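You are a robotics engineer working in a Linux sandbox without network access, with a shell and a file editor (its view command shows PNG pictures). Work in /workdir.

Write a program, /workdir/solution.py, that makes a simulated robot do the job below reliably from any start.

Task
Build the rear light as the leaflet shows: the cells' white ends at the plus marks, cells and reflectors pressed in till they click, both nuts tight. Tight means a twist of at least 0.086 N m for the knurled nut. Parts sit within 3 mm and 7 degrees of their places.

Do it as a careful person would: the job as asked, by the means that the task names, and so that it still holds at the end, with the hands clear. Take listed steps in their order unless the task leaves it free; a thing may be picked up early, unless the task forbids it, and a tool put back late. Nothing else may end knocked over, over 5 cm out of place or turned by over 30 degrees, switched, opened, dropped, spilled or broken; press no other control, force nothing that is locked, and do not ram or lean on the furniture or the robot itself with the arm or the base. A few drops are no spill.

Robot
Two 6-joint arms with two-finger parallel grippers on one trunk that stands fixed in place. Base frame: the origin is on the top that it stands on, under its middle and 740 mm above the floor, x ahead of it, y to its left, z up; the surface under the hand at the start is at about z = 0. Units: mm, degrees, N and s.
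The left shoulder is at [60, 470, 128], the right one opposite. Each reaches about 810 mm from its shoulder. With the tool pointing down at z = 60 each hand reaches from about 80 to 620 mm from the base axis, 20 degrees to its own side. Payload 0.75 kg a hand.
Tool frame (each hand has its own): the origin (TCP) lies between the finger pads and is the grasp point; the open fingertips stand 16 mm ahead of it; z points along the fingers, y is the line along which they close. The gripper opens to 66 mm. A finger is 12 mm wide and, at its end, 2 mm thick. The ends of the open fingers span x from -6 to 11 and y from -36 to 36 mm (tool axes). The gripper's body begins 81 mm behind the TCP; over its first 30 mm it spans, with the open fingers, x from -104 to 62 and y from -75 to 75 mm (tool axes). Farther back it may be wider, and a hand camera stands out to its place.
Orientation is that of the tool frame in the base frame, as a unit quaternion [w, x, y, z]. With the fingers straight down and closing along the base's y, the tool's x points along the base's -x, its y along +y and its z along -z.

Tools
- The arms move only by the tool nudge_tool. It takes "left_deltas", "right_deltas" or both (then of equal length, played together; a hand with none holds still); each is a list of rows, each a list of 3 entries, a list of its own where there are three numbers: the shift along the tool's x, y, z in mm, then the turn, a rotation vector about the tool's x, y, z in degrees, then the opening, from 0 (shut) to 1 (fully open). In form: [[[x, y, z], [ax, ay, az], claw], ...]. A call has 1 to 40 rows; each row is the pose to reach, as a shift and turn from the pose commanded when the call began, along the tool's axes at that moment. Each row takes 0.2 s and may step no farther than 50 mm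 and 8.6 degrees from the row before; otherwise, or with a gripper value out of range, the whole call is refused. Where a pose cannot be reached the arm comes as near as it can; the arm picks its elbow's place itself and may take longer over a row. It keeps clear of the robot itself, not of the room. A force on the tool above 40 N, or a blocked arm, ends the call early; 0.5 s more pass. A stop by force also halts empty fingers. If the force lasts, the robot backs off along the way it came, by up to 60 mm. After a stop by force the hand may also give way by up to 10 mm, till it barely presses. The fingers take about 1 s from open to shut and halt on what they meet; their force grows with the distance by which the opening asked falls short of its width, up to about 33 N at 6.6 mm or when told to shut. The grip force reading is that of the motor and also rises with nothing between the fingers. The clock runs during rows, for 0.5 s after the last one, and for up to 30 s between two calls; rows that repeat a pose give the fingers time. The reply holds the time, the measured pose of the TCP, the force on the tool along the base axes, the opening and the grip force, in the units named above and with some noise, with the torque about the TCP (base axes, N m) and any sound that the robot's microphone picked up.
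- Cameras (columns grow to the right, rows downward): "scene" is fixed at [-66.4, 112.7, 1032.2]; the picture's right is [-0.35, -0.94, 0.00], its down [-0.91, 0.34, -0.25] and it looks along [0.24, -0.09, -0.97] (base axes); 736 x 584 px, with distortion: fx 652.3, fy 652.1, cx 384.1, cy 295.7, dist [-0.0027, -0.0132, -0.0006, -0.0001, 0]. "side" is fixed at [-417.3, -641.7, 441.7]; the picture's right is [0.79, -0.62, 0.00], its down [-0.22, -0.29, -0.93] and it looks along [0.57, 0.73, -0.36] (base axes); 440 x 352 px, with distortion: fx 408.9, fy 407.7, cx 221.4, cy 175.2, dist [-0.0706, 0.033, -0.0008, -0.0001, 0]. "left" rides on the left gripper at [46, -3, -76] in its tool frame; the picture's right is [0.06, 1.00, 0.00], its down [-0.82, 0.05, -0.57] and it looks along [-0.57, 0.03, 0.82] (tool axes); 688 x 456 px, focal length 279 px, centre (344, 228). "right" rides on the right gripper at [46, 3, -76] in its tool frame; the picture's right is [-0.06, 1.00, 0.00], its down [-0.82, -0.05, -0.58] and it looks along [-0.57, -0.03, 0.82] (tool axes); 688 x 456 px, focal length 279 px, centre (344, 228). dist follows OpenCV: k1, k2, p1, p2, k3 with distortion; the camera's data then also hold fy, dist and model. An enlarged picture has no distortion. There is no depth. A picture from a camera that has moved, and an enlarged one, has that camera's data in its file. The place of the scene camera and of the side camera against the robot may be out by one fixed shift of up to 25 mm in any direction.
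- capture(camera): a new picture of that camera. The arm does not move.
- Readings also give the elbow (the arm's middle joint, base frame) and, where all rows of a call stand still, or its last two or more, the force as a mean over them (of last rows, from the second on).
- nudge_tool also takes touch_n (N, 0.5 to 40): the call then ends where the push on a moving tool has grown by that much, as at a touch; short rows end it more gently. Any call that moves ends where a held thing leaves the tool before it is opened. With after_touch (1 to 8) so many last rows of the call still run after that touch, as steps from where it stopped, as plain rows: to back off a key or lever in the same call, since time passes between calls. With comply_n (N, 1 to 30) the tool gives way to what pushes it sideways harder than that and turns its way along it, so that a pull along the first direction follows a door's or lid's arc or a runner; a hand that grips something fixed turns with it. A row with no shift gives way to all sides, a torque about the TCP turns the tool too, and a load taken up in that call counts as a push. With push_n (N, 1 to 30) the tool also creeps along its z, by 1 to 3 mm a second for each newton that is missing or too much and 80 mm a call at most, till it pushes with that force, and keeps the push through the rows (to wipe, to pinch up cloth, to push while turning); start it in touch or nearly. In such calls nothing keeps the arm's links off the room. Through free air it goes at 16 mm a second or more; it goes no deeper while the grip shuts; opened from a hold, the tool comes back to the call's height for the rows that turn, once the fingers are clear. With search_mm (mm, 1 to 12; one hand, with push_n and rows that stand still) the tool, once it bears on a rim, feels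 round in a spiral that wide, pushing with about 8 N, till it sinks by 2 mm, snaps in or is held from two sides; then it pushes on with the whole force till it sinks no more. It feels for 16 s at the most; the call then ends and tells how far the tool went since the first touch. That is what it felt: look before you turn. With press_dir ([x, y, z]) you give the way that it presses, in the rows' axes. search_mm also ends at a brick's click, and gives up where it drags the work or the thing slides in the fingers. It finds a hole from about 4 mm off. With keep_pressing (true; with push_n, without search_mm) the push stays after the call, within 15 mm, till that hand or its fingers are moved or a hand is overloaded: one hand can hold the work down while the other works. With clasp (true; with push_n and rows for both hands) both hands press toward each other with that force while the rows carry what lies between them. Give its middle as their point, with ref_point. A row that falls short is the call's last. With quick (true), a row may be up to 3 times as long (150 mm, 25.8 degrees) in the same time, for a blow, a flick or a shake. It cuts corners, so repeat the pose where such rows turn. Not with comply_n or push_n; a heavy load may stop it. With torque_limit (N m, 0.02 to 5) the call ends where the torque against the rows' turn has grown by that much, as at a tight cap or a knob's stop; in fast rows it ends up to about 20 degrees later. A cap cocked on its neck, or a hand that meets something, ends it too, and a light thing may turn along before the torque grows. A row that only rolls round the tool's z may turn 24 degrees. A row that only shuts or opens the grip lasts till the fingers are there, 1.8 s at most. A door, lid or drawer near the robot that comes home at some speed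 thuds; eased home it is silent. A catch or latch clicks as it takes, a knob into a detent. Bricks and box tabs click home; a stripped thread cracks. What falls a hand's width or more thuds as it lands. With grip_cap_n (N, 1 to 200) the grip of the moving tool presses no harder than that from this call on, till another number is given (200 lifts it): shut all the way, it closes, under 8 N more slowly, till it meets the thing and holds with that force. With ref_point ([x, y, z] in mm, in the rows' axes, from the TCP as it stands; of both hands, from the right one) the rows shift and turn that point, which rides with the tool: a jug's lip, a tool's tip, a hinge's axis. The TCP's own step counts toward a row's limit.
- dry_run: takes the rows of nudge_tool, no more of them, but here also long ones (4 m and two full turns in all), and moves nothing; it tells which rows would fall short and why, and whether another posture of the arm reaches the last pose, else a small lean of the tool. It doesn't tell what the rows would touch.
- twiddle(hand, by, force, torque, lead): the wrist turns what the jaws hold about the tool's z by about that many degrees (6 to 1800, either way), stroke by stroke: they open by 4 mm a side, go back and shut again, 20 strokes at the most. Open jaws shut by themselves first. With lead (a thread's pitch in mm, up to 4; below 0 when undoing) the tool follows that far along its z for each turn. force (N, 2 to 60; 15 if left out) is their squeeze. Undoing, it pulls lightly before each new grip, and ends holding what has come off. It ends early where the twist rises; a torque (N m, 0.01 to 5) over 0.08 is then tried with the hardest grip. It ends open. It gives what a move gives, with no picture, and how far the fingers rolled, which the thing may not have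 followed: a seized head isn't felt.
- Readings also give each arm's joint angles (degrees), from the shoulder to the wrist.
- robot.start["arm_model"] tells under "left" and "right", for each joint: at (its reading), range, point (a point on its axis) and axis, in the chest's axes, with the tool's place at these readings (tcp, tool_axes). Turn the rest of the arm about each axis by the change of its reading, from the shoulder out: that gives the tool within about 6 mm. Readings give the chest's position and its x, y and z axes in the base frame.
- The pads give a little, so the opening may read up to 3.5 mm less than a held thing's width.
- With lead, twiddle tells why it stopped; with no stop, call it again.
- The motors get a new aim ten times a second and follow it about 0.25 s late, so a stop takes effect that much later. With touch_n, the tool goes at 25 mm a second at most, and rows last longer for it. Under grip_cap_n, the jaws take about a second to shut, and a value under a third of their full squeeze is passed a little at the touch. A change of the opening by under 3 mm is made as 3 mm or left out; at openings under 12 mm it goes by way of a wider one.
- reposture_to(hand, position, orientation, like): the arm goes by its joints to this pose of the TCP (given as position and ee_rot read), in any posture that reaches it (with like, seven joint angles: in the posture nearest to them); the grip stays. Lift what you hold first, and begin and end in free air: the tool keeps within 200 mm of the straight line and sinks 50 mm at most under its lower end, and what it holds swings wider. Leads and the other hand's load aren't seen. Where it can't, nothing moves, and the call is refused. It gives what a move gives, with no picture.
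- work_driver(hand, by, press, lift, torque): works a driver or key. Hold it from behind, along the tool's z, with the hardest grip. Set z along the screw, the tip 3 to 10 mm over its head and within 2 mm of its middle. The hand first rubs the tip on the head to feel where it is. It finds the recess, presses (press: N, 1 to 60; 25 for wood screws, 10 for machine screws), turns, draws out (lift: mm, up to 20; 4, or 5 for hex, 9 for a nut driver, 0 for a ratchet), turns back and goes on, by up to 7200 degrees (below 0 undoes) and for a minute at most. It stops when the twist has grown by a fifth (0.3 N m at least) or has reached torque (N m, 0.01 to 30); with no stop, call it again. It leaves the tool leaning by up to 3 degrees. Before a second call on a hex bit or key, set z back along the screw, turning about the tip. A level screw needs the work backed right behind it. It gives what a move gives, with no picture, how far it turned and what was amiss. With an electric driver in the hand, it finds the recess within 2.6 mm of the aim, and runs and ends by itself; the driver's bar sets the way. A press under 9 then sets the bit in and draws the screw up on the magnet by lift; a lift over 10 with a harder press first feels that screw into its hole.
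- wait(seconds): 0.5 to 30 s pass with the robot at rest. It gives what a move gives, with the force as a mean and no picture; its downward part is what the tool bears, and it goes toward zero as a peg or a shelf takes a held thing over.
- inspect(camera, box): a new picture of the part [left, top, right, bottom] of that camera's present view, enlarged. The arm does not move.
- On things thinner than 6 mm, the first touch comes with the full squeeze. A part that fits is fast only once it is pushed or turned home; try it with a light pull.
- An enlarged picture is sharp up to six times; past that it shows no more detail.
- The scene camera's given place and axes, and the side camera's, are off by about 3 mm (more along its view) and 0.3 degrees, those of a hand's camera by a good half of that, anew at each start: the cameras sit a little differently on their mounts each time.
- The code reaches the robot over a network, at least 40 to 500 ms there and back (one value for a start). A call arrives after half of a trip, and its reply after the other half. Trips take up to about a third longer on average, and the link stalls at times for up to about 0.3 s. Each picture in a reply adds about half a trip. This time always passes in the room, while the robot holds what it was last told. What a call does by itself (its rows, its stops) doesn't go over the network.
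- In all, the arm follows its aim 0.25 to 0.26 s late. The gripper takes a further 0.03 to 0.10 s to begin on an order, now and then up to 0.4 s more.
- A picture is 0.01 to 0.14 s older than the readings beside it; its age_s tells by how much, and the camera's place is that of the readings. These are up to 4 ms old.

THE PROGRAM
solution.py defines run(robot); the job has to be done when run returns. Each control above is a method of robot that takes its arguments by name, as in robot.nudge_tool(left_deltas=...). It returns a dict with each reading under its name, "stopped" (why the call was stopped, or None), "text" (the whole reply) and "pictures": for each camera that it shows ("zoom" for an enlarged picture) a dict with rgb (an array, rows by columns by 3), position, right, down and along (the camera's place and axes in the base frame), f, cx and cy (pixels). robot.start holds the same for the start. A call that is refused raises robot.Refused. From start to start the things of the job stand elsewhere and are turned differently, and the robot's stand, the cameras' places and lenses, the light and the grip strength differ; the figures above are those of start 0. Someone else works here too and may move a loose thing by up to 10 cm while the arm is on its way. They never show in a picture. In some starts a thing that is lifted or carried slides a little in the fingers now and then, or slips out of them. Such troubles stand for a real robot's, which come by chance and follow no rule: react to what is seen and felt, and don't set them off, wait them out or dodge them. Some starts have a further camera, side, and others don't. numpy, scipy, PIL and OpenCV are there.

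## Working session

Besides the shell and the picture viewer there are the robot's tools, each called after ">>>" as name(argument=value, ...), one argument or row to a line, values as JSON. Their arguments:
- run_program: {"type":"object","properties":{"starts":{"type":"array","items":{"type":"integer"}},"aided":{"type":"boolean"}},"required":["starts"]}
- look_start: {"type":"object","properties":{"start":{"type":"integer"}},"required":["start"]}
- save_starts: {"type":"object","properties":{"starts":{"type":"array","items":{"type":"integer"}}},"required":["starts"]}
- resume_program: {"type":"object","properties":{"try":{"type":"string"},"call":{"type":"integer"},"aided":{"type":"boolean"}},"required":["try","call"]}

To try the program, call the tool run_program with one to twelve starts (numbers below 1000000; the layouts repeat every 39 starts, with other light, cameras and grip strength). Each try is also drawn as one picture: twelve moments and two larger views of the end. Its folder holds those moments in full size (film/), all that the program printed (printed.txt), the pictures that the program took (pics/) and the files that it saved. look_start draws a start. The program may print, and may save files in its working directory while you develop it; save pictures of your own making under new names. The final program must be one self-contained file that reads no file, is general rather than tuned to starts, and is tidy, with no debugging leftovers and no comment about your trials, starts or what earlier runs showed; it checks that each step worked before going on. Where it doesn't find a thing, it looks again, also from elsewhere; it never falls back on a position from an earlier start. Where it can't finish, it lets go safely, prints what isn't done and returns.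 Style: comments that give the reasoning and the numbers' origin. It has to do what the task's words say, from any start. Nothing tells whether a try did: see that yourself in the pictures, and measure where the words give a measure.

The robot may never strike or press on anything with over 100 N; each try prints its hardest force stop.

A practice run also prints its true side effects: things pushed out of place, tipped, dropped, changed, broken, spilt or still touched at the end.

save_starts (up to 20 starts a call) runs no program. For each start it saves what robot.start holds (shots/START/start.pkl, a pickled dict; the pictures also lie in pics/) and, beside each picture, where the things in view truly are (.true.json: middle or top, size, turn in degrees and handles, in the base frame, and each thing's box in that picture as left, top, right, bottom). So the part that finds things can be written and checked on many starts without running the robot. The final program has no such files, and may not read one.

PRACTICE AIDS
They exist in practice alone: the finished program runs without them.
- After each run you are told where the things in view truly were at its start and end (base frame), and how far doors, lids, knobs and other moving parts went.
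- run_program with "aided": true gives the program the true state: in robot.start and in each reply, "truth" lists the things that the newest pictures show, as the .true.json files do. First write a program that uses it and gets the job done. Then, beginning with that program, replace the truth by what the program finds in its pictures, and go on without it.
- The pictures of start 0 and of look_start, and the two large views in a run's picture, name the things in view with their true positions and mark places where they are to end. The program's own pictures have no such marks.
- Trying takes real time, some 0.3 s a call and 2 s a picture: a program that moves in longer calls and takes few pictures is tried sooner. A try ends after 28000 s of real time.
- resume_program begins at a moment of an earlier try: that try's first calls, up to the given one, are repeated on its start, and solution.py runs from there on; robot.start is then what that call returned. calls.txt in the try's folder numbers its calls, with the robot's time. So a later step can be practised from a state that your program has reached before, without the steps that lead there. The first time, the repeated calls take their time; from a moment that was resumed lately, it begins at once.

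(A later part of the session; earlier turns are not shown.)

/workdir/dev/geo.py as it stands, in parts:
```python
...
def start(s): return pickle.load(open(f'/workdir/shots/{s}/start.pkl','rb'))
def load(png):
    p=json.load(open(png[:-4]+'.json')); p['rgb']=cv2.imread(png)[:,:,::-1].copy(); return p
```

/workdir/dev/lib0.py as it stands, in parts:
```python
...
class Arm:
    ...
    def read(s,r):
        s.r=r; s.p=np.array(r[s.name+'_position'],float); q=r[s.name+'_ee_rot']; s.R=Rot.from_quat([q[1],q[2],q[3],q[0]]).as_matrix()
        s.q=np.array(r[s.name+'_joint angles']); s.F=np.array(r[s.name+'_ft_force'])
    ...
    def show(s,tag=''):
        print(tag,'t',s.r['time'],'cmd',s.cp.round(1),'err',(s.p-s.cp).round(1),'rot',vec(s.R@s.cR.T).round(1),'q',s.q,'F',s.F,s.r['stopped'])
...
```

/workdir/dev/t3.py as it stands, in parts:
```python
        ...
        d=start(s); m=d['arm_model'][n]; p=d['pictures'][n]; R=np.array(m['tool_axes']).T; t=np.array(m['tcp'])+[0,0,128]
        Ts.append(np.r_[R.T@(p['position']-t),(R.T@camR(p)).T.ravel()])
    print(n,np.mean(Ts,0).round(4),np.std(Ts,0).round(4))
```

View /workdir/dev/a.png

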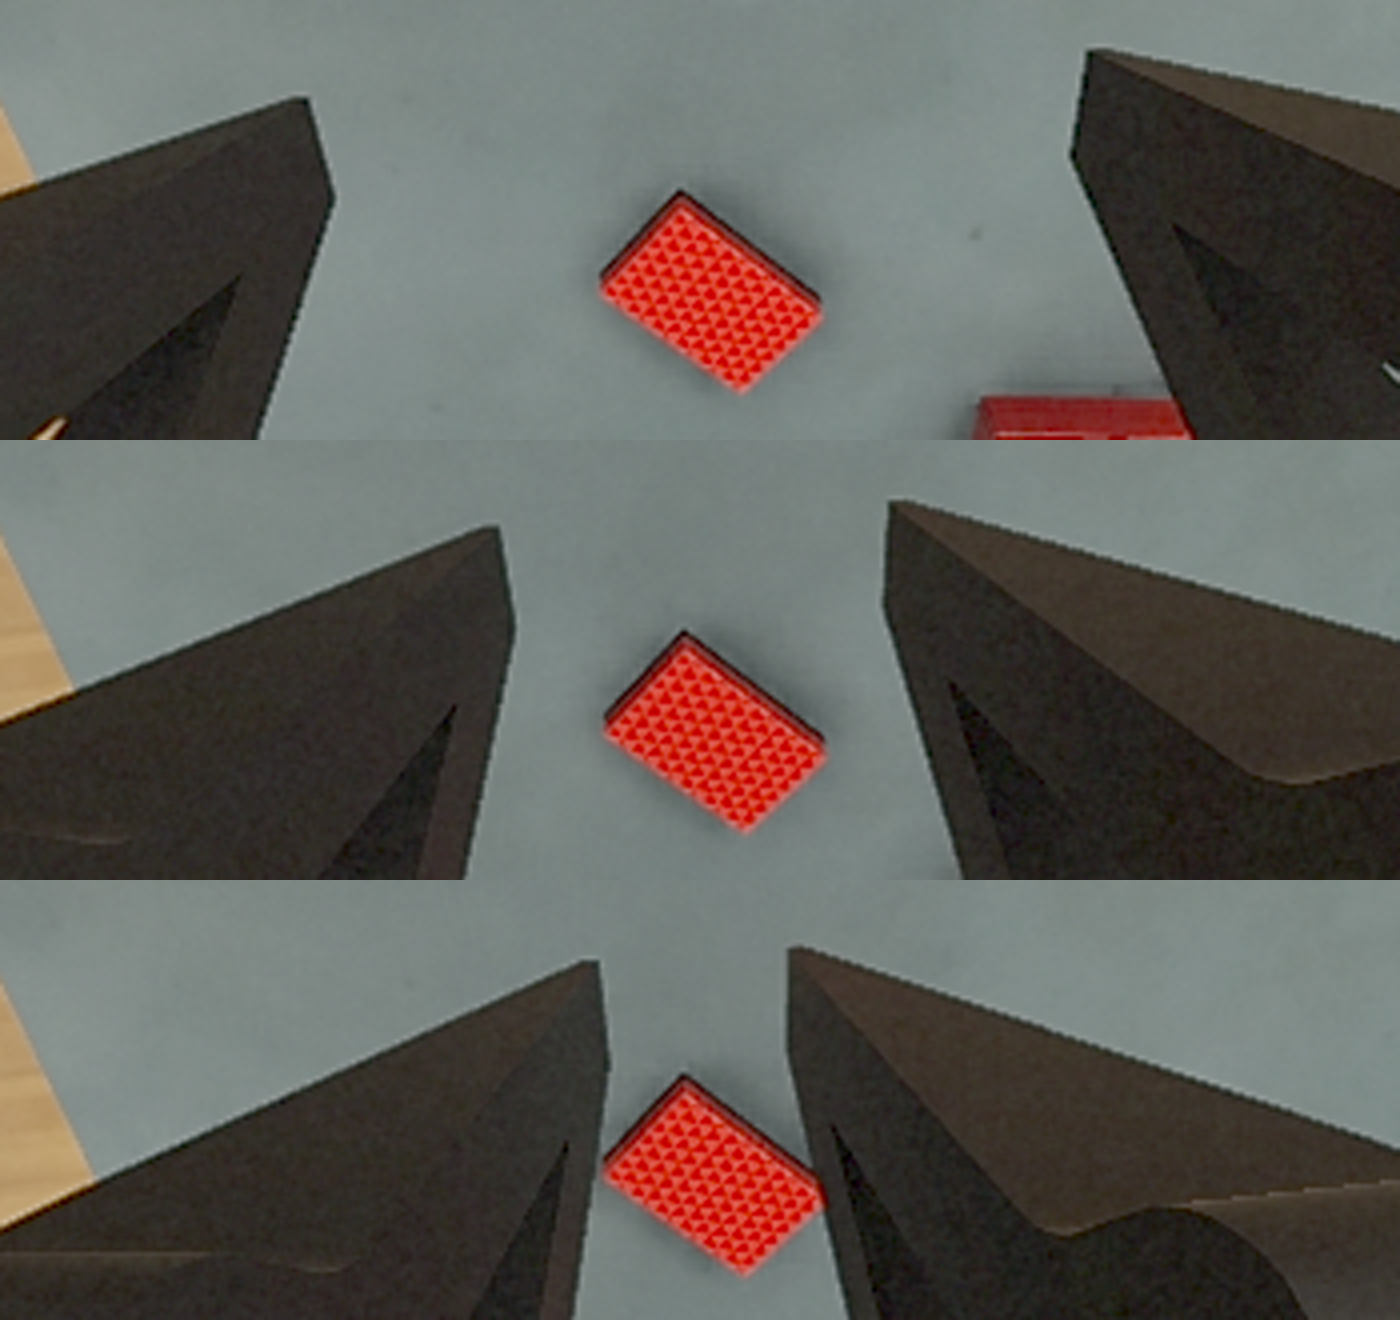

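```bash
mkdir -p /workdir/src; cd /workdir/src; cat > a_base.py <<'E'
import math

import cv2
import numpy as np
from scipy.spatial.transform import Rotation

# ----------------------------------------------------------------------------------------
# Geometry. Poses are 4 x 4 matrices; lengths are in mm and angles in degrees throughout.
# ----------------------------------------------------------------------------------------
EX, EY, EZ = np.eye(3)
DEG = math.pi / 180


def turn(vector):
    return cv2.Rodrigues(np.asarray(vector, float) * DEG)[0]


def turn_vector(R):
    return Rotation.from_matrix(R).as_rotvec() / DEG


def pose(position=(0, 0, 0), R=None, yaw=0.0):
    T = np.eye(4)
    T[:3, :3] = turn(EZ * yaw) if R is None else R
    T[:3, 3] = position
    return T


def inverse(T):
    return pose(-T[:3, :3].T @ T[:3, 3], T[:3, :3].T)


def carry(T, points):
    return np.asarray(points, float) @ T[:3, :3].T + T[:3, 3]


def displaced(T, twist):
    """T shifted and turned about its own origin, both along the parent's axes."""
    return pose(T[:3, 3] + twist[:3], turn(twist[3:]) @ T[:3, :3])


def gap(T, start):
    """The twist that takes start to T."""
    return np.r_[T[:3, 3] - start[:3, 3], turn_vector(T[:3, :3] @ start[:3, :3].T)]


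def heading(v):
    return math.atan2(v[1], v[0]) / DEG


def wrap(angle, period=360.0):
    return (angle + period / 2) % period - period / 2


def unit(v):
    v = np.asarray(v, float)
    return v / np.maximum(np.linalg.norm(v, axis=-1, keepdims=True), 1e-9)


def angle_between(a, b):
    return math.acos(np.clip(unit(a) @ unit(b), -1, 1)) / DEG


def norm(v):
    return float(np.linalg.norm(v))


E
cat > b_vision.py <<'E'
# ----------------------------------------------------------------------------------------
# Vision: a thing's pose is found by laying its known edges onto the edges in a picture.
# ----------------------------------------------------------------------------------------
# A tone is a mix of log R, G, B that is higher on a thing than beside it. Steps in it do not
# depend on exposure or colour cast. ANY takes a step of either sign.
ANY, LIGHT, DARK, RED, GREEN, TEAL, YELLOW, BLUE, PALE = range(9)
TONES = np.array([[0, 0, 0], [.33, .34, .33], [-.33, -.34, -.33], [1, -.7, -.3], [-.6, 1, -.4],
                  [-1, .6, .4], [.4, .6, -1], [-.5, -1.5, 2], [1, 0, 0]], np.float32)
OUTLINE, MARK, FLANK = range(3)


class View:
    """One picture with its lens and the camera's pose as read."""

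    def __init__(self, picture, hidden=()):
        self.rgb = np.asarray(picture["rgb"])
        self.f, self.centre = float(picture["f"]), np.array([picture["cx"], picture["cy"]])
        self.dist = np.array(picture.get("dist", [0] * 5), float)
        self.fy = float(picture.get("fy", self.f))
        u, _, vt = np.linalg.svd(np.array([picture[k] for k in ("right", "down", "along")], float).T)
        self.pose = pose(picture["position"], u @ vt)
        self.size = np.array(self.rgb.shape[1::-1])
        self.smooth = cv2.GaussianBlur(self.rgb.astype(np.float32), (0, 0), 0.7)
        self.clear = np.ones(self.rgb.shape[:2], np.uint8)
        for outline in hidden:
            cv2.fillPoly(self.clear, [np.round(self.project(outline)).astype(np.int32)], 0)

    def project(self, points):
        """Pixels of points given in the camera's frame."""
        n = points[..., :2] / np.maximum(points[..., 2:], 1.0)
        if self.dist.any():
            r2 = np.minimum((n * n).sum(-1, keepdims=True), 1.5)
            n = n * (1 + self.dist[0] * r2 + self.dist[1] * r2 * r2)
        return n * [self.f, self.fy] + self.centre

    def shows(self, pixels, margin=3):
        inside = ((pixels >= margin) & (pixels < self.size - 1 - margin)).all(-1)
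        at = np.clip(np.round(pixels), 0, self.size - 1).astype(int)
        return inside & (self.clear[at[..., 1], at[..., 0]] > 0)

    def colours(self, pixels):
        flat = pixels.reshape(len(pixels), -1, 2).astype(np.float32)
        found = cv2.remap(self.smooth, flat, None, cv2.INTER_LINEAR, borderMode=cv2.BORDER_REPLICATE)
        return found.reshape(pixels.shape[:-1] + (3,))


class Shape:
    """Points along a thing's edges, and boxes that stand for its bulk.

    An OUTLINE point lies on a rounded edge between two faces and counts while just one of them
    faces the camera. A MARK is a border on one face. A FLANK lies on a cylinder's axis and
    stands for one of its two sides. Each has the direction that leads off the thing.
    """

    def __init__(self):
        self.points = np.zeros((0, 15))     # place, tangent, two normals, radius, kind, tone
        self.boxes = []

    def add(self, places, tangent, first, second, radius, kind, tone):
        rows = np.zeros((len(places), 15))
        rows[:, :3], rows[:, 3:6], rows[:, 6:9], rows[:, 9:12] = places, tangent, first, second
        rows[:, 12:] = radius, kind, tone
        self.points = np.vstack([self.points, rows])

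    def line(self, a, b, first, second, kind, tone, radius=0.0, count=None):
        a, b = np.array(a, float), np.array(b, float)
        count = count or int(np.clip(round(norm(b - a) / 1.5), 2, 36))
        along = (np.arange(count)[:, None] + 0.8) / (count + 0.6)
        self.add(a + along * (b - a), unit(b - a), first, second, radius, kind, tone)

    def ring(self, centre, size, face, kind, tone, radius=0.0, count=40, hole=False):
        a = unit(np.cross(face, EX))
        t = (np.arange(count)[:, None] + 0.5) * 2 * math.pi / count
        out = np.cos(t) * a + np.sin(t) * np.cross(face, a)
        self.add(centre + out * (size - radius), np.cross(face, out), face, -out if hole else out,
                 radius, kind, tone)

    def flanks(self, a, b, size, tone, count=None):
        for side in (EX, -EX):
            self.line(a, b, side, side, FLANK, tone, size, count)

    def border(self, corners, z, kind, tone, radius=0.0, face=EZ, count=None):
        """The sides of a level polygon whose corners run anticlockwise."""
        corners = np.c_[corners, np.full(len(corners), z)]
        for a, b in zip(corners, np.roll(corners, -1, 0)):
            out = unit(np.cross(b - a, EZ))
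            inward = (out + face) * radius
            self.line(a - inward, b - inward, face, out, kind, tone, radius, count)

    def solid(self, centre, half_x, half_y, low, high):
        self.boxes.append((np.array([centre[0], centre[1], (low + high) / 2]),
                           np.array([half_x, half_y, (high - low) / 2])))

    def hides(self, points, eye, margin):
        """Which of the points lie behind this shape's boxes, grown by margin, as seen from eye."""
        hidden = np.zeros(len(points), bool)
        ray = eye - points
        ray[np.abs(ray) < 1e-6] = 1e-6
        for centre, half in self.boxes:
            a, b = (centre - half - margin - points) / ray, (centre + half + margin - points) / ray
            enter, leave = np.minimum(a, b).max(1), np.maximum(a, b).min(1)
            hidden |= (enter < leave) & (enter > 0) & (enter < 1)
        return hidden

    def seen_from(self, eye):
        """Places, tangents, outward directions and tones of all points, and which of them show."""
        P = self.points
        kind, first, second = P[:, 13], P[:, 6:9], P[:, 9:12]
        sight = unit(eye - P[:, :3])
        a, b = (sight * first).sum(1), (sight * second).sum(1)
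        across = unit(np.cross(P[:, 3:6], sight))
        lean = np.where((kind == MARK)[:, None], second, first + second)
        sign = np.where(kind == FLANK, first[:, 0], np.sign((across * lean).sum(1)))
        out = across * sign[:, None]
        places = P[:, :3] + out * P[:, 12:13]
        shown = np.where(kind == MARK, a > 0.15, (kind == FLANK) | (a * b < 0))
        return places, P[:, 3:6], out, P[:, 14].astype(int), shown & ~self.hides(places, eye, 0.2)


def rectangle(x, y, half_x, half_y):
    return np.array([[1, 1], [-1, 1], [-1, -1], [1, -1]]) * [half_x, half_y] + [x, y]


def visible_edges(shape, T, view, others=()):
    """Edge points of the shape, at T in the camera's frame, that the view should show."""
    places, tangents, out, tones, shown = shape.seen_from(inverse(T)[:3, 3])
    points = carry(T, places)
    for other, where in others:
        back = inverse(where)
        shown &= ~other.hides(carry(back, points), back[:3, 3], 0.8)
    pixels = view.project(points)
    shown &= view.shows(pixels) & (points[:, 2] > 20)
    index = np.flatnonzero(shown)
    points, pixels = points[index], pixels[index]
    along = unit(view.project(points + 0.1 * tangents[index] @ T[:3, :3].T) - pixels)
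    normals = along[:, ::-1] * [1, -1]
    outward = view.project(points + 0.1 * out[index] @ T[:3, :3].T) - pixels
    normals *= np.where((normals * outward).sum(1, keepdims=True) < 0, -1, 1)
    return places[index], pixels, normals, tones[index], index


def edge_profiles(view, pixels, normals, tones, reach):
    """How much each place within reach pixels across an edge looks like it (0 to 1), and the step."""
    steps = np.arange(-reach - 2, reach + 3)[None, :, None, None]
    beside = np.array([-1.5, 0, 1.5])[None, None, :, None]
    n = normals[:, None, None, :]
    rgb = view.colours(pixels[:, None, None, :] + n * steps + n[..., ::-1] * [1, -1] * beside).mean(2)
    size = np.linalg.norm(rgb[:, :-2] - rgb[:, 2:], axis=2)
    log = np.log(rgb + 20)                   # the 20 keeps the grain in dark places small
    drop = log[:, :-2] - log[:, 2:]
    signed = np.einsum("nkc,nc->nk", drop, TONES[tones])
    signed = np.where((tones == ANY)[:, None], np.linalg.norm(drop, axis=2) * 0.6, signed)
    signed = np.maximum(signed - 0.02, 0)
    return signed / (signed + 0.12), size


def find_edges(view, pixels, normals, tones, reach):
    """For each point, the offset of the best edge along its normal and that edge's quality."""
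    quality, size = edge_profiles(view, pixels, normals, tones, reach)
    before, here, after = size[:, :-2], size[:, 1:-1], size[:, 2:]
    offsets = np.arange(-reach, reach + 1)
    score = quality[:, 1:-1] * ((here >= before) & (here > after))
    best = (score * np.exp(-0.7 * (offsets / reach) ** 2)).argmax(1)
    at = np.arange(len(best)), best
    fine = 0.5 * (before[at] - after[at]) / np.minimum(before[at] - 2 * here[at] + after[at], -1e-6)
    return offsets[best] + np.clip(fine, -0.5, 0.5), score[at]


def freedom(frame, shifts, turns, origin):
    """Twists (columns) of a thing at origin when frame shifts and turns along its own axes by these sizes."""
    R, lever = frame[:3, :3], origin - frame[:3, 3]
    columns = [np.r_[R[:, k] * s, 0, 0, 0] for k, s in enumerate(shifts) if s]
    columns += [np.r_[np.cross(R[:, k], lever) * s * DEG, R[:, k] * s] for k, s in enumerate(turns) if s]
    return np.array(columns).T


def pixel_slopes(view, T, places, normals):
    """Pixels along each normal per unit of a twist of T."""
    points = carry(T, places)
    z = points[:, 2:]
    slope = np.c_[normals, -(normals * points[:, :2] / z).sum(1)] * view.f / z
    return np.c_[slope, np.cross(points - T[:3, 3], slope) * DEG]


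class Fit:
    """A pose in the camera's frame, the share and number of edge points that agree, its covariance."""

    def __init__(self, T, share=0.0, count=0, covariance=None):
        self.pose, self.share, self.count = T, share, count
        self.covariance = np.eye(6) * 1e4 if covariance is None else covariance


def refine(shape, T, views, free, others=(), reach=6, start=None):
    """Gauss-Newton on the edges; free holds the twists, of one standard deviation each, that T may take."""
    z = np.zeros(free.shape[1]) if start is None else np.array(start, float)
    fit = Fit(T)
    for width in (reach, reach, reach * 0.6, reach * 0.4, 2, 2):
        width = int(max(width, 2))
        now = displaced(T, free @ z)
        slopes, offsets, weights = [], [], []
        for view in views:
            places, pixels, normals, tones, _ = visible_edges(shape, now, view, others)
            if len(places):
                offset, quality = find_edges(view, pixels, normals, tones, width)
                slopes.append(pixel_slopes(view, now, places, normals) @ free)
                offsets.append(offset)
                weights.append(quality)
        if sum(map(len, offsets)) < 8:
            return Fit(T)
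        J, e, quality = np.vstack(slopes), np.concatenate(offsets), np.concatenate(weights)
        step = np.zeros_like(z)
        for scale in np.geomspace(max(width * 0.5, 1.0), max(width * 0.15, 0.6), 5):
            w = quality / (1 + ((e - J @ step) / scale) ** 2) ** 2 / max(scale, 1.0) ** 2
            H = J.T @ (J * w[:, None]) + np.eye(len(z))
            step = np.linalg.solve(H, J.T @ (w * e) - z)
        z += step
        agree = (np.abs(e - J @ step) < 1.2) & (quality > 0.25)
        fit = Fit(displaced(T, free @ z), agree.mean(), int(agree.sum()), free @ np.linalg.solve(H, free.T))
    return fit


def search(shape, T, views, free, others=(), keep=4):
    """Like refine, but from afar: slides the edges over the first view and refines the best matches."""
    view = views[0]
    places, pixels, normals, tones, _ = visible_edges(shape, T, view, others)
    if len(places) < 8:
        return Fit(T)
    every = max(1, len(places) // 130)
    places, pixels, normals, tones = places[::every], pixels[::every], normals[::every], tones[::every]
    moves = np.concatenate([pixel_slopes(view, T, places, np.tile(n, (len(places), 1))) @ free
                            for n in np.eye(2)])
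    _, spread, axes = np.linalg.svd(moves / math.sqrt(len(places)), full_matrices=False)
    if spread[0] < 2.0:
        return refine(shape, T, views, free, others)
    # A grid out to 2.7 standard deviations along the directions that move the edges most.
    pitch = 3.0
    while np.prod(2 * np.floor(2.7 * spread / pitch) + 1) > 30000:
        pitch *= 1.15
    ranges = [np.arange(-(2.7 * s // pitch), 2.7 * s // pitch + 1) * pitch / max(s, 1e-6) for s in spread]
    grid = np.stack(np.meshgrid(*ranges), -1).reshape(-1, len(spread))
    grid = grid[np.linalg.norm(grid, axis=1) < 3.2] @ axes
    log = cv2.GaussianBlur(np.log(view.smooth + 20), (0, 0), pitch * 0.4)
    gx, gy = cv2.Sobel(log, -1, 1, 0, scale=pitch / 8), cv2.Sobel(log, -1, 0, 1, scale=pitch / 8)
    shifted = (moves @ grid.T).reshape(2, len(places), -1) + pixels.T[:, :, None]
    x, y = (np.clip(np.round(shifted[k]), 0, view.size[k] - 1).astype(int) for k in (0, 1))
    score = np.zeros(len(grid))
    for i, (n, tone) in enumerate(zip(normals, tones)):
        drop = -(gx[y[i], x[i]] * n[0] + gy[y[i], x[i]] * n[1])
        signed = np.linalg.norm(drop, axis=1) * 0.6 if tone == ANY else drop @ TONES[tone]
        score += signed / (np.abs(signed) + 0.12) * view.clear[y[i], x[i]]
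    score = score / len(places) - 0.006 * (grid ** 2).sum(1)
    fits = []
    for _ in range(keep):
        best = score.argmax()
        if score[best] < 0:
            break
        fits.append(refine(shape, T, views, free, others, max(6, 1.5 * pitch), grid[best]))
        score[np.linalg.norm((grid - grid[best]) @ axes.T * spread, axis=1) < 1.7 * pitch] = -1
    return max(fits, key=lambda fit: fit.share * fit.count, default=Fit(T))


E
cat > ../dev/shapes_p.py <<'E'
exec(open('/workdir/src/a_base.py').read()); exec(open('/workdir/src/b_vision.py').read())
from types import SimpleNamespace as NS
def hexagon(x,y,r,a0=0): 
    t=(np.arange(6)*60+a0)*DEG; return np.c_[x+r*np.cos(t),y+r*np.sin(t)]
PH=dict(plx=55,ply=105,plz=12,plr=1.2,bx=45,by=95,bz=15.5,br=5.5,lx=17.3,ly=38,lw=4.7,lz=31,cx=12,cy0=73.5,cy1=88,cz=31,cr=.7,hx=29,hy=72,hz=36.3,hr=.7,sy=61.5,sr=2.5,sz=65,st=1.5,px=12,pa=3.3,pw=1.1,mx=-12,mw=2.8,mh=1.1,gx=16,gy=11,gr=2,gz=40,tx=26,tz=40.5,hb=24)
def holder(d,extra=True):
    d=NS(**d); S=Shape()
    S.border(rectangle(0,0,d.plx,d.ply),d.plz,OUTLINE,BLUE,d.plr,count=30)
    S.border(rectangle(0,0,d.hx,d.hy),d.hz,OUTLINE,DARK,d.hr,count=24)
    for s in (1,-1):
        for t in (1,-1):
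            S.border(hexagon(d.bx*t,d.by*s,d.br),d.bz,OUTLINE,LIGHT,.3,count=3); S.solid((d.bx*t,d.by*s),5,5,12,15.5)
            for u in (1,-1): S.solid((t*19.5,s*38+u*9.1),3,1.5,26,37.5)
            S.solid((t*26,s*38),.5,5,26,40.5); S.solid((t*28,0),1,72,26,36.3)
        S.solid((0,s*71),29,1,26,36.3); S.solid((0,s*61.5),2.6,2.6,26,65); S.solid((0,s*61.5),5,5,26,35); S.solid((0,s*81),12,7.5,12,31); S.solid((0,s*81),5,5,31,34); S.solid((16,s*11),2,2,26,40)
        S.border(rectangle(0,s*d.ly,d.lx,d.lw),d.lz,MARK,LIGHT,count=12)
        S.border(rectangle(d.mx,s*d.ly,d.mh,d.mw),d.lz,MARK,DARK,count=2)
        a,w=d.pa,d.pw
        S.border(np.array([(a,-w),(a,w),(w,w),(w,a),(-w,a),(-w,w),(-a,w),(-a,-w),(-w,-w),(-w,-a),(w,-a),(w,-w)])+[d.px,s*d.ly],d.lz,MARK,RED,count=1)
        S.border(rectangle(0,s*(d.cy0+d.cy1)/2,d.cx,(d.cy1-d.cy0)/2),d.cz,OUTLINE,LIGHT,d.cr,count=8)
        S.flanks((0,s*d.sy,42),(0,s*d.sy,63),d.sr,ANY,count=12)
        S.ring(np.array([0,s*d.sy,d.sz]),d.st,EZ,OUTLINE,ANY,count=10)
        S.flanks((d.gx,s*d.gy,30),(d.gx,s*d.gy,37),d.gr,DARK,count=5)
    S.solid((0,0),29,72,12,26)
    return S
def draw(shape,T,view,others=(),img=None,scale=1):
    if img is None:
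        img=(255*(view.rgb[:,:,::-1]/255.)**.7).astype(np.uint8); img[view.clear==0,2]=np.maximum(img[view.clear==0,2],70); img=cv2.resize(img,None,fx=scale,fy=scale,interpolation=cv2.INTER_CUBIC)
    places,pixels,normals,tones,_=visible_edges(shape,T,view,others)
    if len(places):
        o,q=find_edges(view,pixels,normals,tones,2)
        for p,a,b in zip(pixels,o,q):
            cv2.circle(img,tuple(np.round(((p+.5)*scale-.5)*8).astype(int)),9,(0,255,0) if abs(a)<1.2 and b>.25 else (255,0,255),-1,cv2.LINE_AA,3)
    return img
def montage(ims,nc,out,sc=1):
    ims=[cv2.resize(i,(int(688*sc),int(456*sc)),interpolation=cv2.INTER_AREA) for i in ims]
    while len(ims)%nc: ims.append(ims[0]*0)
    cv2.imwrite(out,np.vstack([np.hstack(ims[k:k+nc]) for k in range(0,len(ims),nc)]))
def bundle(make,D,fixed,items,rounds=(8,5,3,2,2),prior=1.0,others=lambda i:()):
    """items: list of [T, views, (optional make kwargs)]"""
    D=dict(D); ks=[k for k in D if k not in fixed]; D0=dict(D); nk=len(ks)
    for width in rounds:
        rows=[];es=[];qs=[]
        for i,it in enumerate(items):
            T,views=it[:2]; kw=it[2] if len(it)>2 else {}
            S=make(D,**kw); eye=inverse(T)[:3,3]; base=S.seen_from(eye)[0]
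            dP=[(make({**D,k:D[k]+.01},**kw).seen_from(eye)[0]-base)/.01 for k in ks]
            for v in views:
                places,pixels,normals,tones,idx=visible_edges(S,T,v,others(i))
                if not len(idx): continue
                o,q=find_edges(v,pixels,normals,tones,width); sl=pixel_slopes(v,T,places,normals)
                J=np.zeros((len(idx),nk+6*len(items))); J[:,nk+6*i:nk+6*i+6]=sl
                for j in range(nk): J[:,j]=((dP[j][idx]@T[:3,:3].T)*sl[:,:3]).sum(1)
                rows.append(J);es.append(o);qs.append(q)
        J=np.vstack(rows);e=np.concatenate(es);q=np.concatenate(qs); st=np.zeros(J.shape[1]); pr=np.r_[np.full(nk,1/prior**2),np.full(6*len(items),.02)]
        z=np.r_[[D[k]-D0[k] for k in ks],np.zeros(6*len(items))]
        for sc in np.geomspace(max(width*.5,1),max(width*.15,.6),5):
            w=q/(1+((e-J@st)/sc)**2)**2; H=J.T@(J*w[:,None])+np.diag(pr); st=np.linalg.solve(H,J.T@(w*e)-pr*z)
        for j,k in enumerate(ks): D[k]+=st[j]
        for i,it in enumerate(items): it[0]=displaced(it[0],st[nk+6*i:nk+6*i+6])
        r=e-J@st; print(width,'agree',((abs(r)<1.2)&(q>.25)).mean().round(2),'med',np.median(abs(r[q>.25])).round(2))
    sd=np.sqrt(np.diag(np.linalg.inv(H)))
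    print(' '.join(f'{k}={D[k]:.2f}({sd[j]:.2f})' for j,k in enumerate(ks)))
    return D
E
cd ../dev; cat > ba1.py <<'E'
from shapes_p import *; import geo,pickle,glob,time
np.set_printoptions(linewidth=200,suppress=True,precision=2)
C=pickle.load(open('cams0.pkl','rb')); items=[]
for f,(p,R) in C.items():
    vs=[View(geo.load(f))]
    if '006_start5' in f:
        n=int(f.split('/')[-1][:3]); vs.append(View(geo.load(glob.glob(f'../runs/006_start5/pics/{n-1:03d}_*.png')[0])))
    items.append([inverse(pose(p,R)),vs])
D=bundle(holder,PH,['plz','hy','tx','tz','hb','gz'],items,(6,6,4,3,2,2,2))
montage([draw(holder(D),T,vs[0]) for T,vs in items[1:]],2,'a.png')
pickle.dump((D,[i[0] for i in items]),open('ba1.pkl','wb'))
E
python3 ba1.py
```

```text
6 agree 0.79 med 0.3
6 agree 0.86 med 0.24
4 agree 0.86 med 0.22
3 agree 0.86 med 0.21
2 agree 0.86 med 0.21
2 agree 0.86 med 0.2
2 agree 0.86 med 0.2
plx=55.04(0.13) ply=104.84(0.10) plr=1.64(0.62) bx=43.96(0.07) by=93.84(0.09) bz=16.36(0.32) br=5.71(0.08) lx=17.08(0.03) ly=37.94(0.03) lw=4.64(0.02) lz=30.72(0.31) cx=11.39(0.10) cy0=72.59(0.14) cy1=87.55(0.10) cz=31.35(0.38) cr=0.01(0.58) hx=29.05(0.05) hz=36.08(0.35) hr=0.34(0.43) sy=60.92(0.05) sr=2.47(0.02) sz=64.69(0.32) st=1.51(0.07) px=13.31(0.06) pa=1.24(0.12) pw=1.14(0.04) mx=-13.08(0.05) mw=2.73(0.05) mh=0.84(0.04) gx=15.99(0.04) gy=10.98(0.05) gr=1.96(0.02)
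```

View /workdir/dev/a.png

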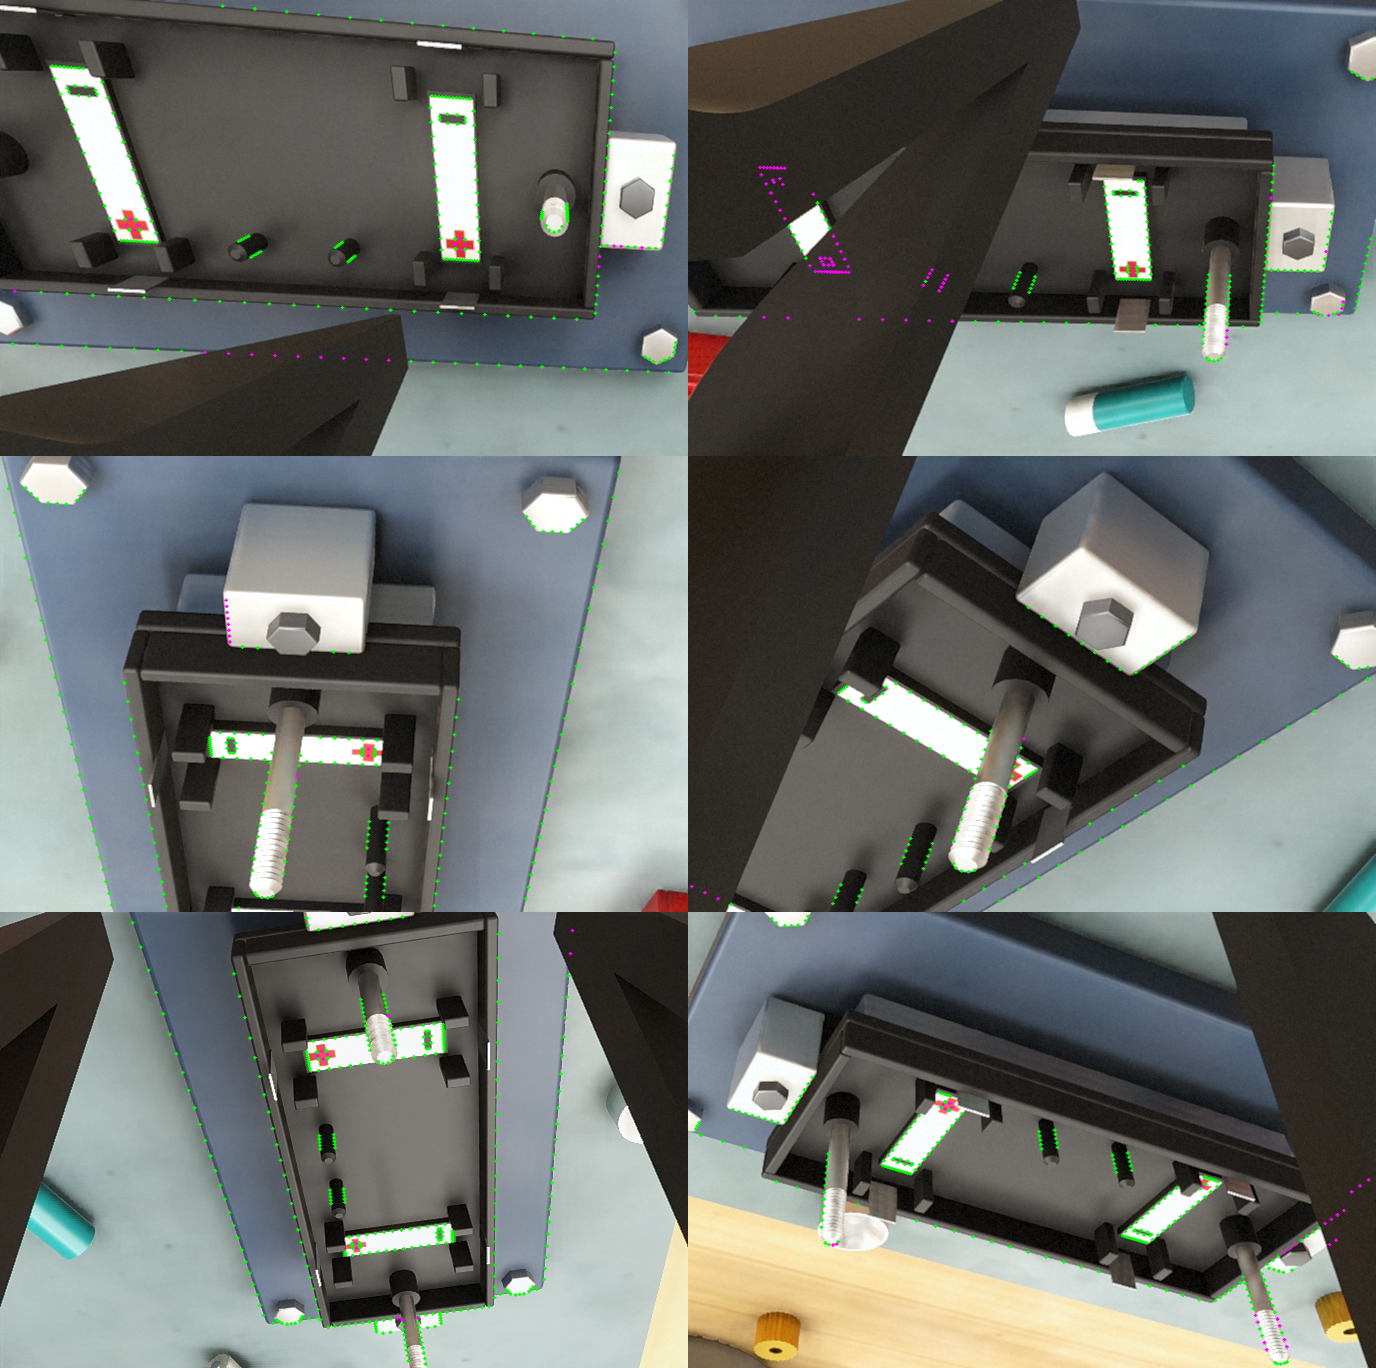

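```bash
cd /workdir/dev; cat >> shapes_p.py <<'E'
def mount(sg):
    R=np.array([[.0599*sg,.9982,0],[-.8168,.049*sg,-.5748],[-.5737,.0344*sg,.8183]]).T; u,s,v=np.linalg.svd(R)
    return pose((46.5,-2.75*sg,-76.1),u@v)
PF=dict(x1=6,x0=-5,y0=0,zt=16,bx=-8,by=0,ox=14,oy=22,tx=6,ty=2,px=0)
def fingers(d,w=66):
    d=NS(**d); S=Shape()
    for s in (1,-1):
        f=lambda x,y,z:(x,s*(w/2+y),z)
        if w>3:
            S.line(f(d.x1,d.y0,d.zt),f(d.x0,d.y0,d.zt),-s*EY,-s*EY,MARK,DARK,count=10)
            S.line(f(d.x0,d.y0,d.zt),f(d.bx,d.by,-25),-s*EY,-EX,MARK,DARK,count=24)
        S.line(f(d.tx,d.ty,d.zt),f(d.ox,d.oy,-20),EX,EZ,MARK,DARK,count=24)
    S.points[:,6:9]=-EZ
    return S
E
cat > ba2.py <<'E'
from shapes_p import *; import geo,pickle,glob,time
from scipy.optimize import least_squares
np.set_printoptions(linewidth=200,suppress=True,precision=2)
fs=sorted(glob.glob('../runs/006_start5/pics/*right.png'))[-5:]
V=[View(geo.load(f)) for f in fs]; T=inverse(mount(-1))
O={66:[(307,97),(335,198),(1088,50),(1071,155),(0,200),(258,440),(1400,113),(1197,440)],33:[(497,86),(515,190),(890,61),(883,165),(0,283),(465,440),(1400,203),(963,440)],16:[(597,81),(609,186),(789,67),(787,170),(0,352),(574,440),(1400,273),(851,440)]}
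def res(x):
    r=[]
    for w,o in O.items():
        o=(np.array(o)+.5)/4-.5+[174,150]
        P=lambda X,s:V[0].project(carry(T,np.array([X[0],s*(w/2+X[1])+x[6],X[2]])))
        for k,s in((0,-1),(2,1)):
            r+=list(P(x[:3],s)-o[k])+list(P(x[3:6],s)-o[k+1])
            for a,b,pt in ((x[:3]+[0,1.5,0],[x[7],x[8],-20],o[4+k]),(x[3:6],[x[9],x[10],-25],o[5+k])):
                a,b=P(a,s),P(b,s); t=unit(b-a); r.append(t[0]*(pt-a)[1]-t[1]*(pt-a)[0])
    return np.array(r)
r=least_squares(res,[6,0,16,-5,0,16,0,14,22,-8,0]); print(r.x,abs(r.fun).max()); x=r.x
D=dict(PF,x1=x[0],x0=x[3],y0=(x[1]+x[4])/2,zt=(x[2]+x[5])/2,bx=x[9],by=x[10],ox=x[7],oy=x[8],tx=x[0],ty=1.5+x[1])
T=T@pose((0,x[6],0))
items=[[T,[v],dict(w=w)] for v,w in zip(V,(66,49.5,33,16.5,0))]
montage([draw(fingers(D,**k),T,vs[0]) for T,vs,k in items],2,'a.png')
out=[]
for s in range(39):
    d=geo.start(s)
    for n,sg in(('left',1),('right',-1)):
        v=View(d['pictures'][n]); T0=inverse(mount(sg)); free=freedom(np.eye(4),(1.5,1.5,2),(.15,.15,.15),T0[:3,3])
        f=search(fingers(D),T0,[v],free); g=gap(inverse(f.pose),mount(sg)); out.append(np.r_[g,f.share])
        if s in(0,1,5): print(s,n,g,f.share)
out=np.array(out); print(np.median(out[::2],0),np.median(out[1::2],0),out.std(0),out[:,6].min()); print(D)
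E
python3 ba2.py
```

```text
[  8.77   0.17  13.01  -0.93  -0.02  12.6    1.51  14.9   16.79 -14.25   3.61] 1.046631575375038
0 left [ 2.05 -0.41 -4.74  0.01  0.03 -0.05] 1.0
0 right [-0.99  1.14 -3.73 -0.05 -0.    0.08] 0.9741379310344828
1 left [ 1.43 -1.22 -5.62 -0.    0.01 -0.04] 0.9913793103448276
1 right [ 1.83  2.48 -5.21  0.02  0.03 -0.08] 1.0
5 left [-0.87 -0.19 -0.68  0.02  0.03 -0.06] 1.0
5 right [ 0.07 -1.33 -0.78 -0.03  0.04  0.12] 0.9827586206896551
[ 0.11  0.31 -3.31 -0.01  0.02 -0.05  0.99] [ 0.43  0.08 -3.57 -0.02  0.02  0.05  0.99] [1.34 1.1  1.61 0.04 0.02 0.08 0.01] 0.9137931034482759
{'x1': np.float64(8.76750211465246), 'x0': np.float64(-0.929316816786583), 'y0': np.float64(0.07809770352403171), 'zt': np.float64(12.804596479829003), 'bx': np.float64(-14.254164977751897), 'by': np.float64(3.60920797788948), 'ox': np.float64(14.901296236249562), 'oy': np.float64(16.792932705488372), 'tx': np.float64(8.76750211465246), 'ty': np.float64(1.6736490634810146), 'px': 0}
```

```bash
cd /workdir/dev; cat >> shapes_p.py <<'E'
PB=dict(hx=23,hy=17,z=8,r=.4,zg=6.4,gx=16,gy=11,gr=2.7,lr=4.5,lz=12,lt=3.3,dr=2.6,dz=14,c1x=-18,c1y=10,c1a=2.5,c1b=4,c2x=-18,c2y=-10,c2a=2.5,c2b=3.5,cz=9,lx=0,z0=0)
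def uprights(S,hx,hy,z0,z1,tone,r,count=None):
    for a in(1,-1):
        for b in(1,-1): S.line((a*(hx-r),b*(hy-r),z0),(a*(hx-r),b*(hy-r),z1),a*EX,b*EY,OUTLINE,tone,r,count)
def board(d):
    d=NS(**d);S=Shape()
    S.border(rectangle(0,0,d.hx,d.hy),d.z,OUTLINE,GREEN,d.r,count=20)
    c=rectangle(0,0,d.hx,d.hy)
    for a,b in zip(c,np.roll(c,-1,0)):
        a,b=np.r_[a,d.zg],np.r_[b,d.zg]; S.line(a,b,unit(np.cross(b-a,EZ)),-EZ,MARK,GREEN,count=20)
    S.border(c,d.z0,OUTLINE,ANY,.4,-EZ,count=14)
    for s in(1,-1): S.ring(np.array([d.gx,s*d.gy,d.z]),d.gr,EZ,OUTLINE,ANY,count=16,hole=True)
    S.flanks((d.lx,0,8.5),(d.lx,0,11),d.lr,PALE,count=3); S.ring(np.array([d.lx,0,d.z]),d.lr,-EZ,OUTLINE,PALE,count=20)
    S.ring(np.array([d.lx,0,d.lz]),d.lr,EZ,OUTLINE,PALE,count=20)
    S.border(rectangle(d.c1x,d.c1y,d.c1a,d.c1b),d.cz,OUTLINE,DARK,count=4);S.border(rectangle(d.c2x,d.c2y,d.c2a,d.c2b),d.cz,OUTLINE,DARK,count=4)
    return S
PR=dict(hx=22,hy=14.5,z=10,r=.6,zb=3,bx=22,by=14.5,z0=0)
def reflector(d):
    d=NS(**d);S=Shape()
    S.border(rectangle(0,0,d.hx,d.hy),d.z,OUTLINE,RED,d.r,count=20); c=rectangle(0,0,d.hx,d.hy)
    for a,b in zip(c,np.roll(c,-1,0)):
        a,b=np.r_[a,d.zb],np.r_[b,d.zb]; S.line(a,b,unit(np.cross(b-a,EZ)),-EZ,MARK,PALE,count=20)
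    S.border(rectangle(0,0,d.bx,d.by),d.z0,OUTLINE,DARK,.5,-EZ,count=20); uprights(S,d.hx,d.hy,4,9,RED,.6,4)
    return S
PC=dict(hx=29,hy=72,z=20,r=.7,sy=61,sr=3.2,lr=12,fy=32,fa=24,fb=16.5,fz=22,ia=22.5,ib=15,z0=0)
def cover(d):
    d=NS(**d);S=Shape()
    S.border(rectangle(0,0,d.hx,d.hy),d.z,OUTLINE,RED,d.r,count=30);S.border(rectangle(0,0,d.hx,d.hy),d.z0,OUTLINE,RED,.3,-EZ,count=30); uprights(S,d.hx,d.hy,1,19,RED,.6,8)
    S.ring(np.array([0,0,d.z]),d.lr,EZ,MARK,ANY,count=30)
    for s in(1,-1):
        S.ring(np.array([0,s*d.sy,d.z]),d.sr,EZ,OUTLINE,ANY,count=16,hole=True)
        S.border(rectangle(0,s*d.fy,d.fa,d.fb),d.fz,OUTLINE,ANY,count=14)
        S.border(rectangle(0,s*d.fy,d.ia,d.ib)[::-1],d.fz,OUTLINE,ANY,count=14)
    return S
PN=dict(R=8.7,z=11,h=2.6,z0=0,Rs=8.9,Rb=8.7)
def nut(d):
    d=NS(**d);S=Shape()
    S.ring(EZ*d.z,d.R,EZ,OUTLINE,YELLOW,count=60);S.ring(EZ*d.z0,d.Rb,-EZ,OUTLINE,YELLOW,count=60);S.flanks(EZ*.5,EZ*10.5,d.Rs,YELLOW,10);S.ring(EZ*d.z,d.h,EZ,MARK,LIGHT,count=30,hole=True)
    return S
PU=dict(R=12,z=10.5,ri=11,z0=0)
def cup(d):
    d=NS(**d);S=Shape()
    S.ring(EZ*d.z,d.R,EZ,MARK,ANY,count=50);S.ring(EZ*d.z,d.ri,EZ,MARK,ANY,count=40,hole=True);S.ring(EZ*d.z0,d.R,-EZ,OUTLINE,ANY,count=40);S.flanks(EZ*.5,EZ*10,d.R,ANY,6)
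    return S
PE=dict(R=7,a=-25,b=25,w=15,r=.6,Rw=7)
def xring(S,x,size,face,kind,tone,radius=0,count=30,band=False):
    t=(np.arange(count)[:,None]+.5)*2*np.pi/count; out=np.cos(t)*EY+np.sin(t)*EZ
    if band: S.add(EX*x+out*size,np.cross(EX,out),out,face,0,MARK,tone)
    else: S.add(EX*x-face*radius+out*(size-radius),np.cross(EX,out),face,out,radius,kind,tone)
def cell(d):
    d=NS(**d);S=Shape()
    S.flanks(EX*-24,EX*14,d.R,TEAL,24);S.flanks(EX*16,EX*23,d.Rw,LIGHT,6)
    xring(S,d.a,d.R,-EX,OUTLINE,TEAL,d.r);xring(S,d.b,d.Rw,EX,OUTLINE,LIGHT,d.r);xring(S,d.w,d.R,EX,MARK,TEAL,band=True)
    return S
E
cat > ba3.py <<'E'
from shapes_p import *; import geo,pickle,glob,time
np.set_printoptions(linewidth=200,suppress=True,precision=2)
def pair(n): return [View(geo.load(f'../runs/006_start5/pics/{n:03d}_zoom.png')),View(geo.load(glob.glob(f'../runs/006_start5/pics/{n-1:03d}_*.png')[0]))]
ims=[]
for name,make,D,fixed,P,ns,sc in (('board',board,PB,['hx','z0'],pose((61,-161,0),yaw=76),(72,78),7),('refl',reflector,PR,['hx','z0'],pose((290,-336,0),yaw=42),(49,),6),('cover',cover,PC,['hy','z0'],pose((371,-207,0),yaw=-9),(55,61),6),('nut',nut,PN,['z','z0'],pose((196,-211,0)),(66,),7),('cup',cup,PU,['R','z0'],pose((172,-18,0)),(40,),7),('cell',cell,PE,['a','b'],pose((381,-15,7),yaw=-70),(34,22),8)):
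    items=[]
    for n in ns+(None,):
        vs=pair(n) if n else [View(geo.load(f'../runs/004_start5/pics/{sc:03d}_zoom.png'))]
        T=inverse(vs[0].pose)@P; t=time.time()
        free=np.c_[freedom(T,(8,8,3),(2,2,4),T[:3,3])]
        if name=='cell' and n==22: vs=vs[1:]
        f=search(make(D),T,vs[::-1],free); f=refine(make(D),f.pose,vs,free); print(name,n,f.share,f.count,round(time.time()-t,2)); items.append([f.pose,vs])
    D=bundle(make,D,fixed,items,(6,6,4,3,2,2,2))
    ims+=[draw(make(D),T,vs[0]) for T,vs in items[:len(ns)]]
montage(ims,3,'a.png',.75)
E
python3 ba3.py
```

```text
board 72 0.8127208480565371 230 0.11
board 78 0.6536144578313253 217 0.08
board None 0.753968253968254 95 0.12
6 agree 0.88 med 0.24
6 agree 0.89 med 0.21
4 agree 0.9 med 0.17
3 agree 0.9 med 0.17
2 agree 0.9 med 0.17
2 agree 0.9 med 0.17
2 agree 0.9 med 0.17
hy=16.95(0.05) z=8.67(0.24) r=0.74(0.23) zg=7.66(0.10) gx=15.99(0.13) gy=10.97(0.07) gr=2.99(0.06) lr=4.50(0.04) lz=12.50(0.28) lt=3.30(1.00) dr=2.60(1.00) dz=14.00(1.00) c1x=-18.30(0.14) c1y=9.97(0.19) c1a=2.27(0.15) c1b=5.51(0.20) c2x=-18.28(0.13) c2y=-9.75(0.15) c2a=2.24(0.13) c2b=2.73(0.16) cz=9.88(0.25) lx=-0.03(0.08)
refl 49 0.6640625 170 0.07
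refl None 0.6111111111111112 66 0.07
6 agree 0.81 med 0.2
6 agree 0.92 med 0.12
4 agree 0.92 med 0.1
3 agree 0.92 med 0.1
2 agree 0.92 med 0.09
2 agree 0.92 med 0.09
2 agree 0.92 med 0.09
hy=14.32(0.09) z=9.64(0.70) r=0.84(0.85) zb=3.58(0.59) bx=22.70(0.19) by=15.03(0.22)
cover 55 0.7551963048498845 327 0.36
cover 61 0.5207612456747405 301 0.14
cover None 0.7006802721088435 206 0.21
6 agree 0.66 med 0.49
6 agree 0.7 med 0.4
4 agree 0.77 med 0.31
3 agree 0.79 med 0.28
2 agree 0.8 med 0.26
2 agree 0.79 med 0.26
2 agree 0.8 med 0.25
hx=28.80(0.08) z=19.18(0.25) r=-0.68(0.40) sy=61.34(0.14) sr=3.24(0.10) lr=12.47(0.06) fy=32.79(0.06) fa=24.41(0.08) fb=17.21(0.06) fz=19.74(0.32) ia=23.01(0.22) ib=15.08(0.09)
nut 66 0.6772727272727272 149 0.06
nut None 0.9363636363636364 103 0.05
6 agree 0.83 med 0.31
6 agree 0.83 med 0.3
4 agree 0.83 med 0.27
3 agree 0.83 med 0.25
2 agree 0.84 med 0.21
2 agree 0.84 med 0.21
2 agree 0.83 med 0.2
R=8.83(0.09) h=2.84(0.03) Rs=9.02(0.08) Rb=8.78(0.13)
cup 40 0.6157024793388429 149 0.06
cup None 0.8114754098360656 99 0.06
6 agree 0.71 med 0.59
6 agree 0.69 med 0.62
4 agree 0.71 med 0.49
3 agree 0.73 med 0.41
2 agree 0.75 med 0.39
2 agree 0.75 med 0.39
2 agree 0.75 med 0.37
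z=11.23(0.13) ri=10.92(0.04)
cell 34 0.7254901960784313 148 0.05
cell 22 0.6666666666666666 68 0.04
cell None 0.7961165048543689 82 0.05
6 agree 0.83 med 0.26
6 agree 0.85 med 0.21
4 agree 0.88 med 0.21
3 agree 0.88 med 0.2
2 agree 0.89 med 0.19
2 agree 0.88 med 0.19
2 agree 0.88 med 0.2
R=7.04(0.07) w=12.84(0.15) r=0.91(0.43) Rw=7.24(0.07)
```

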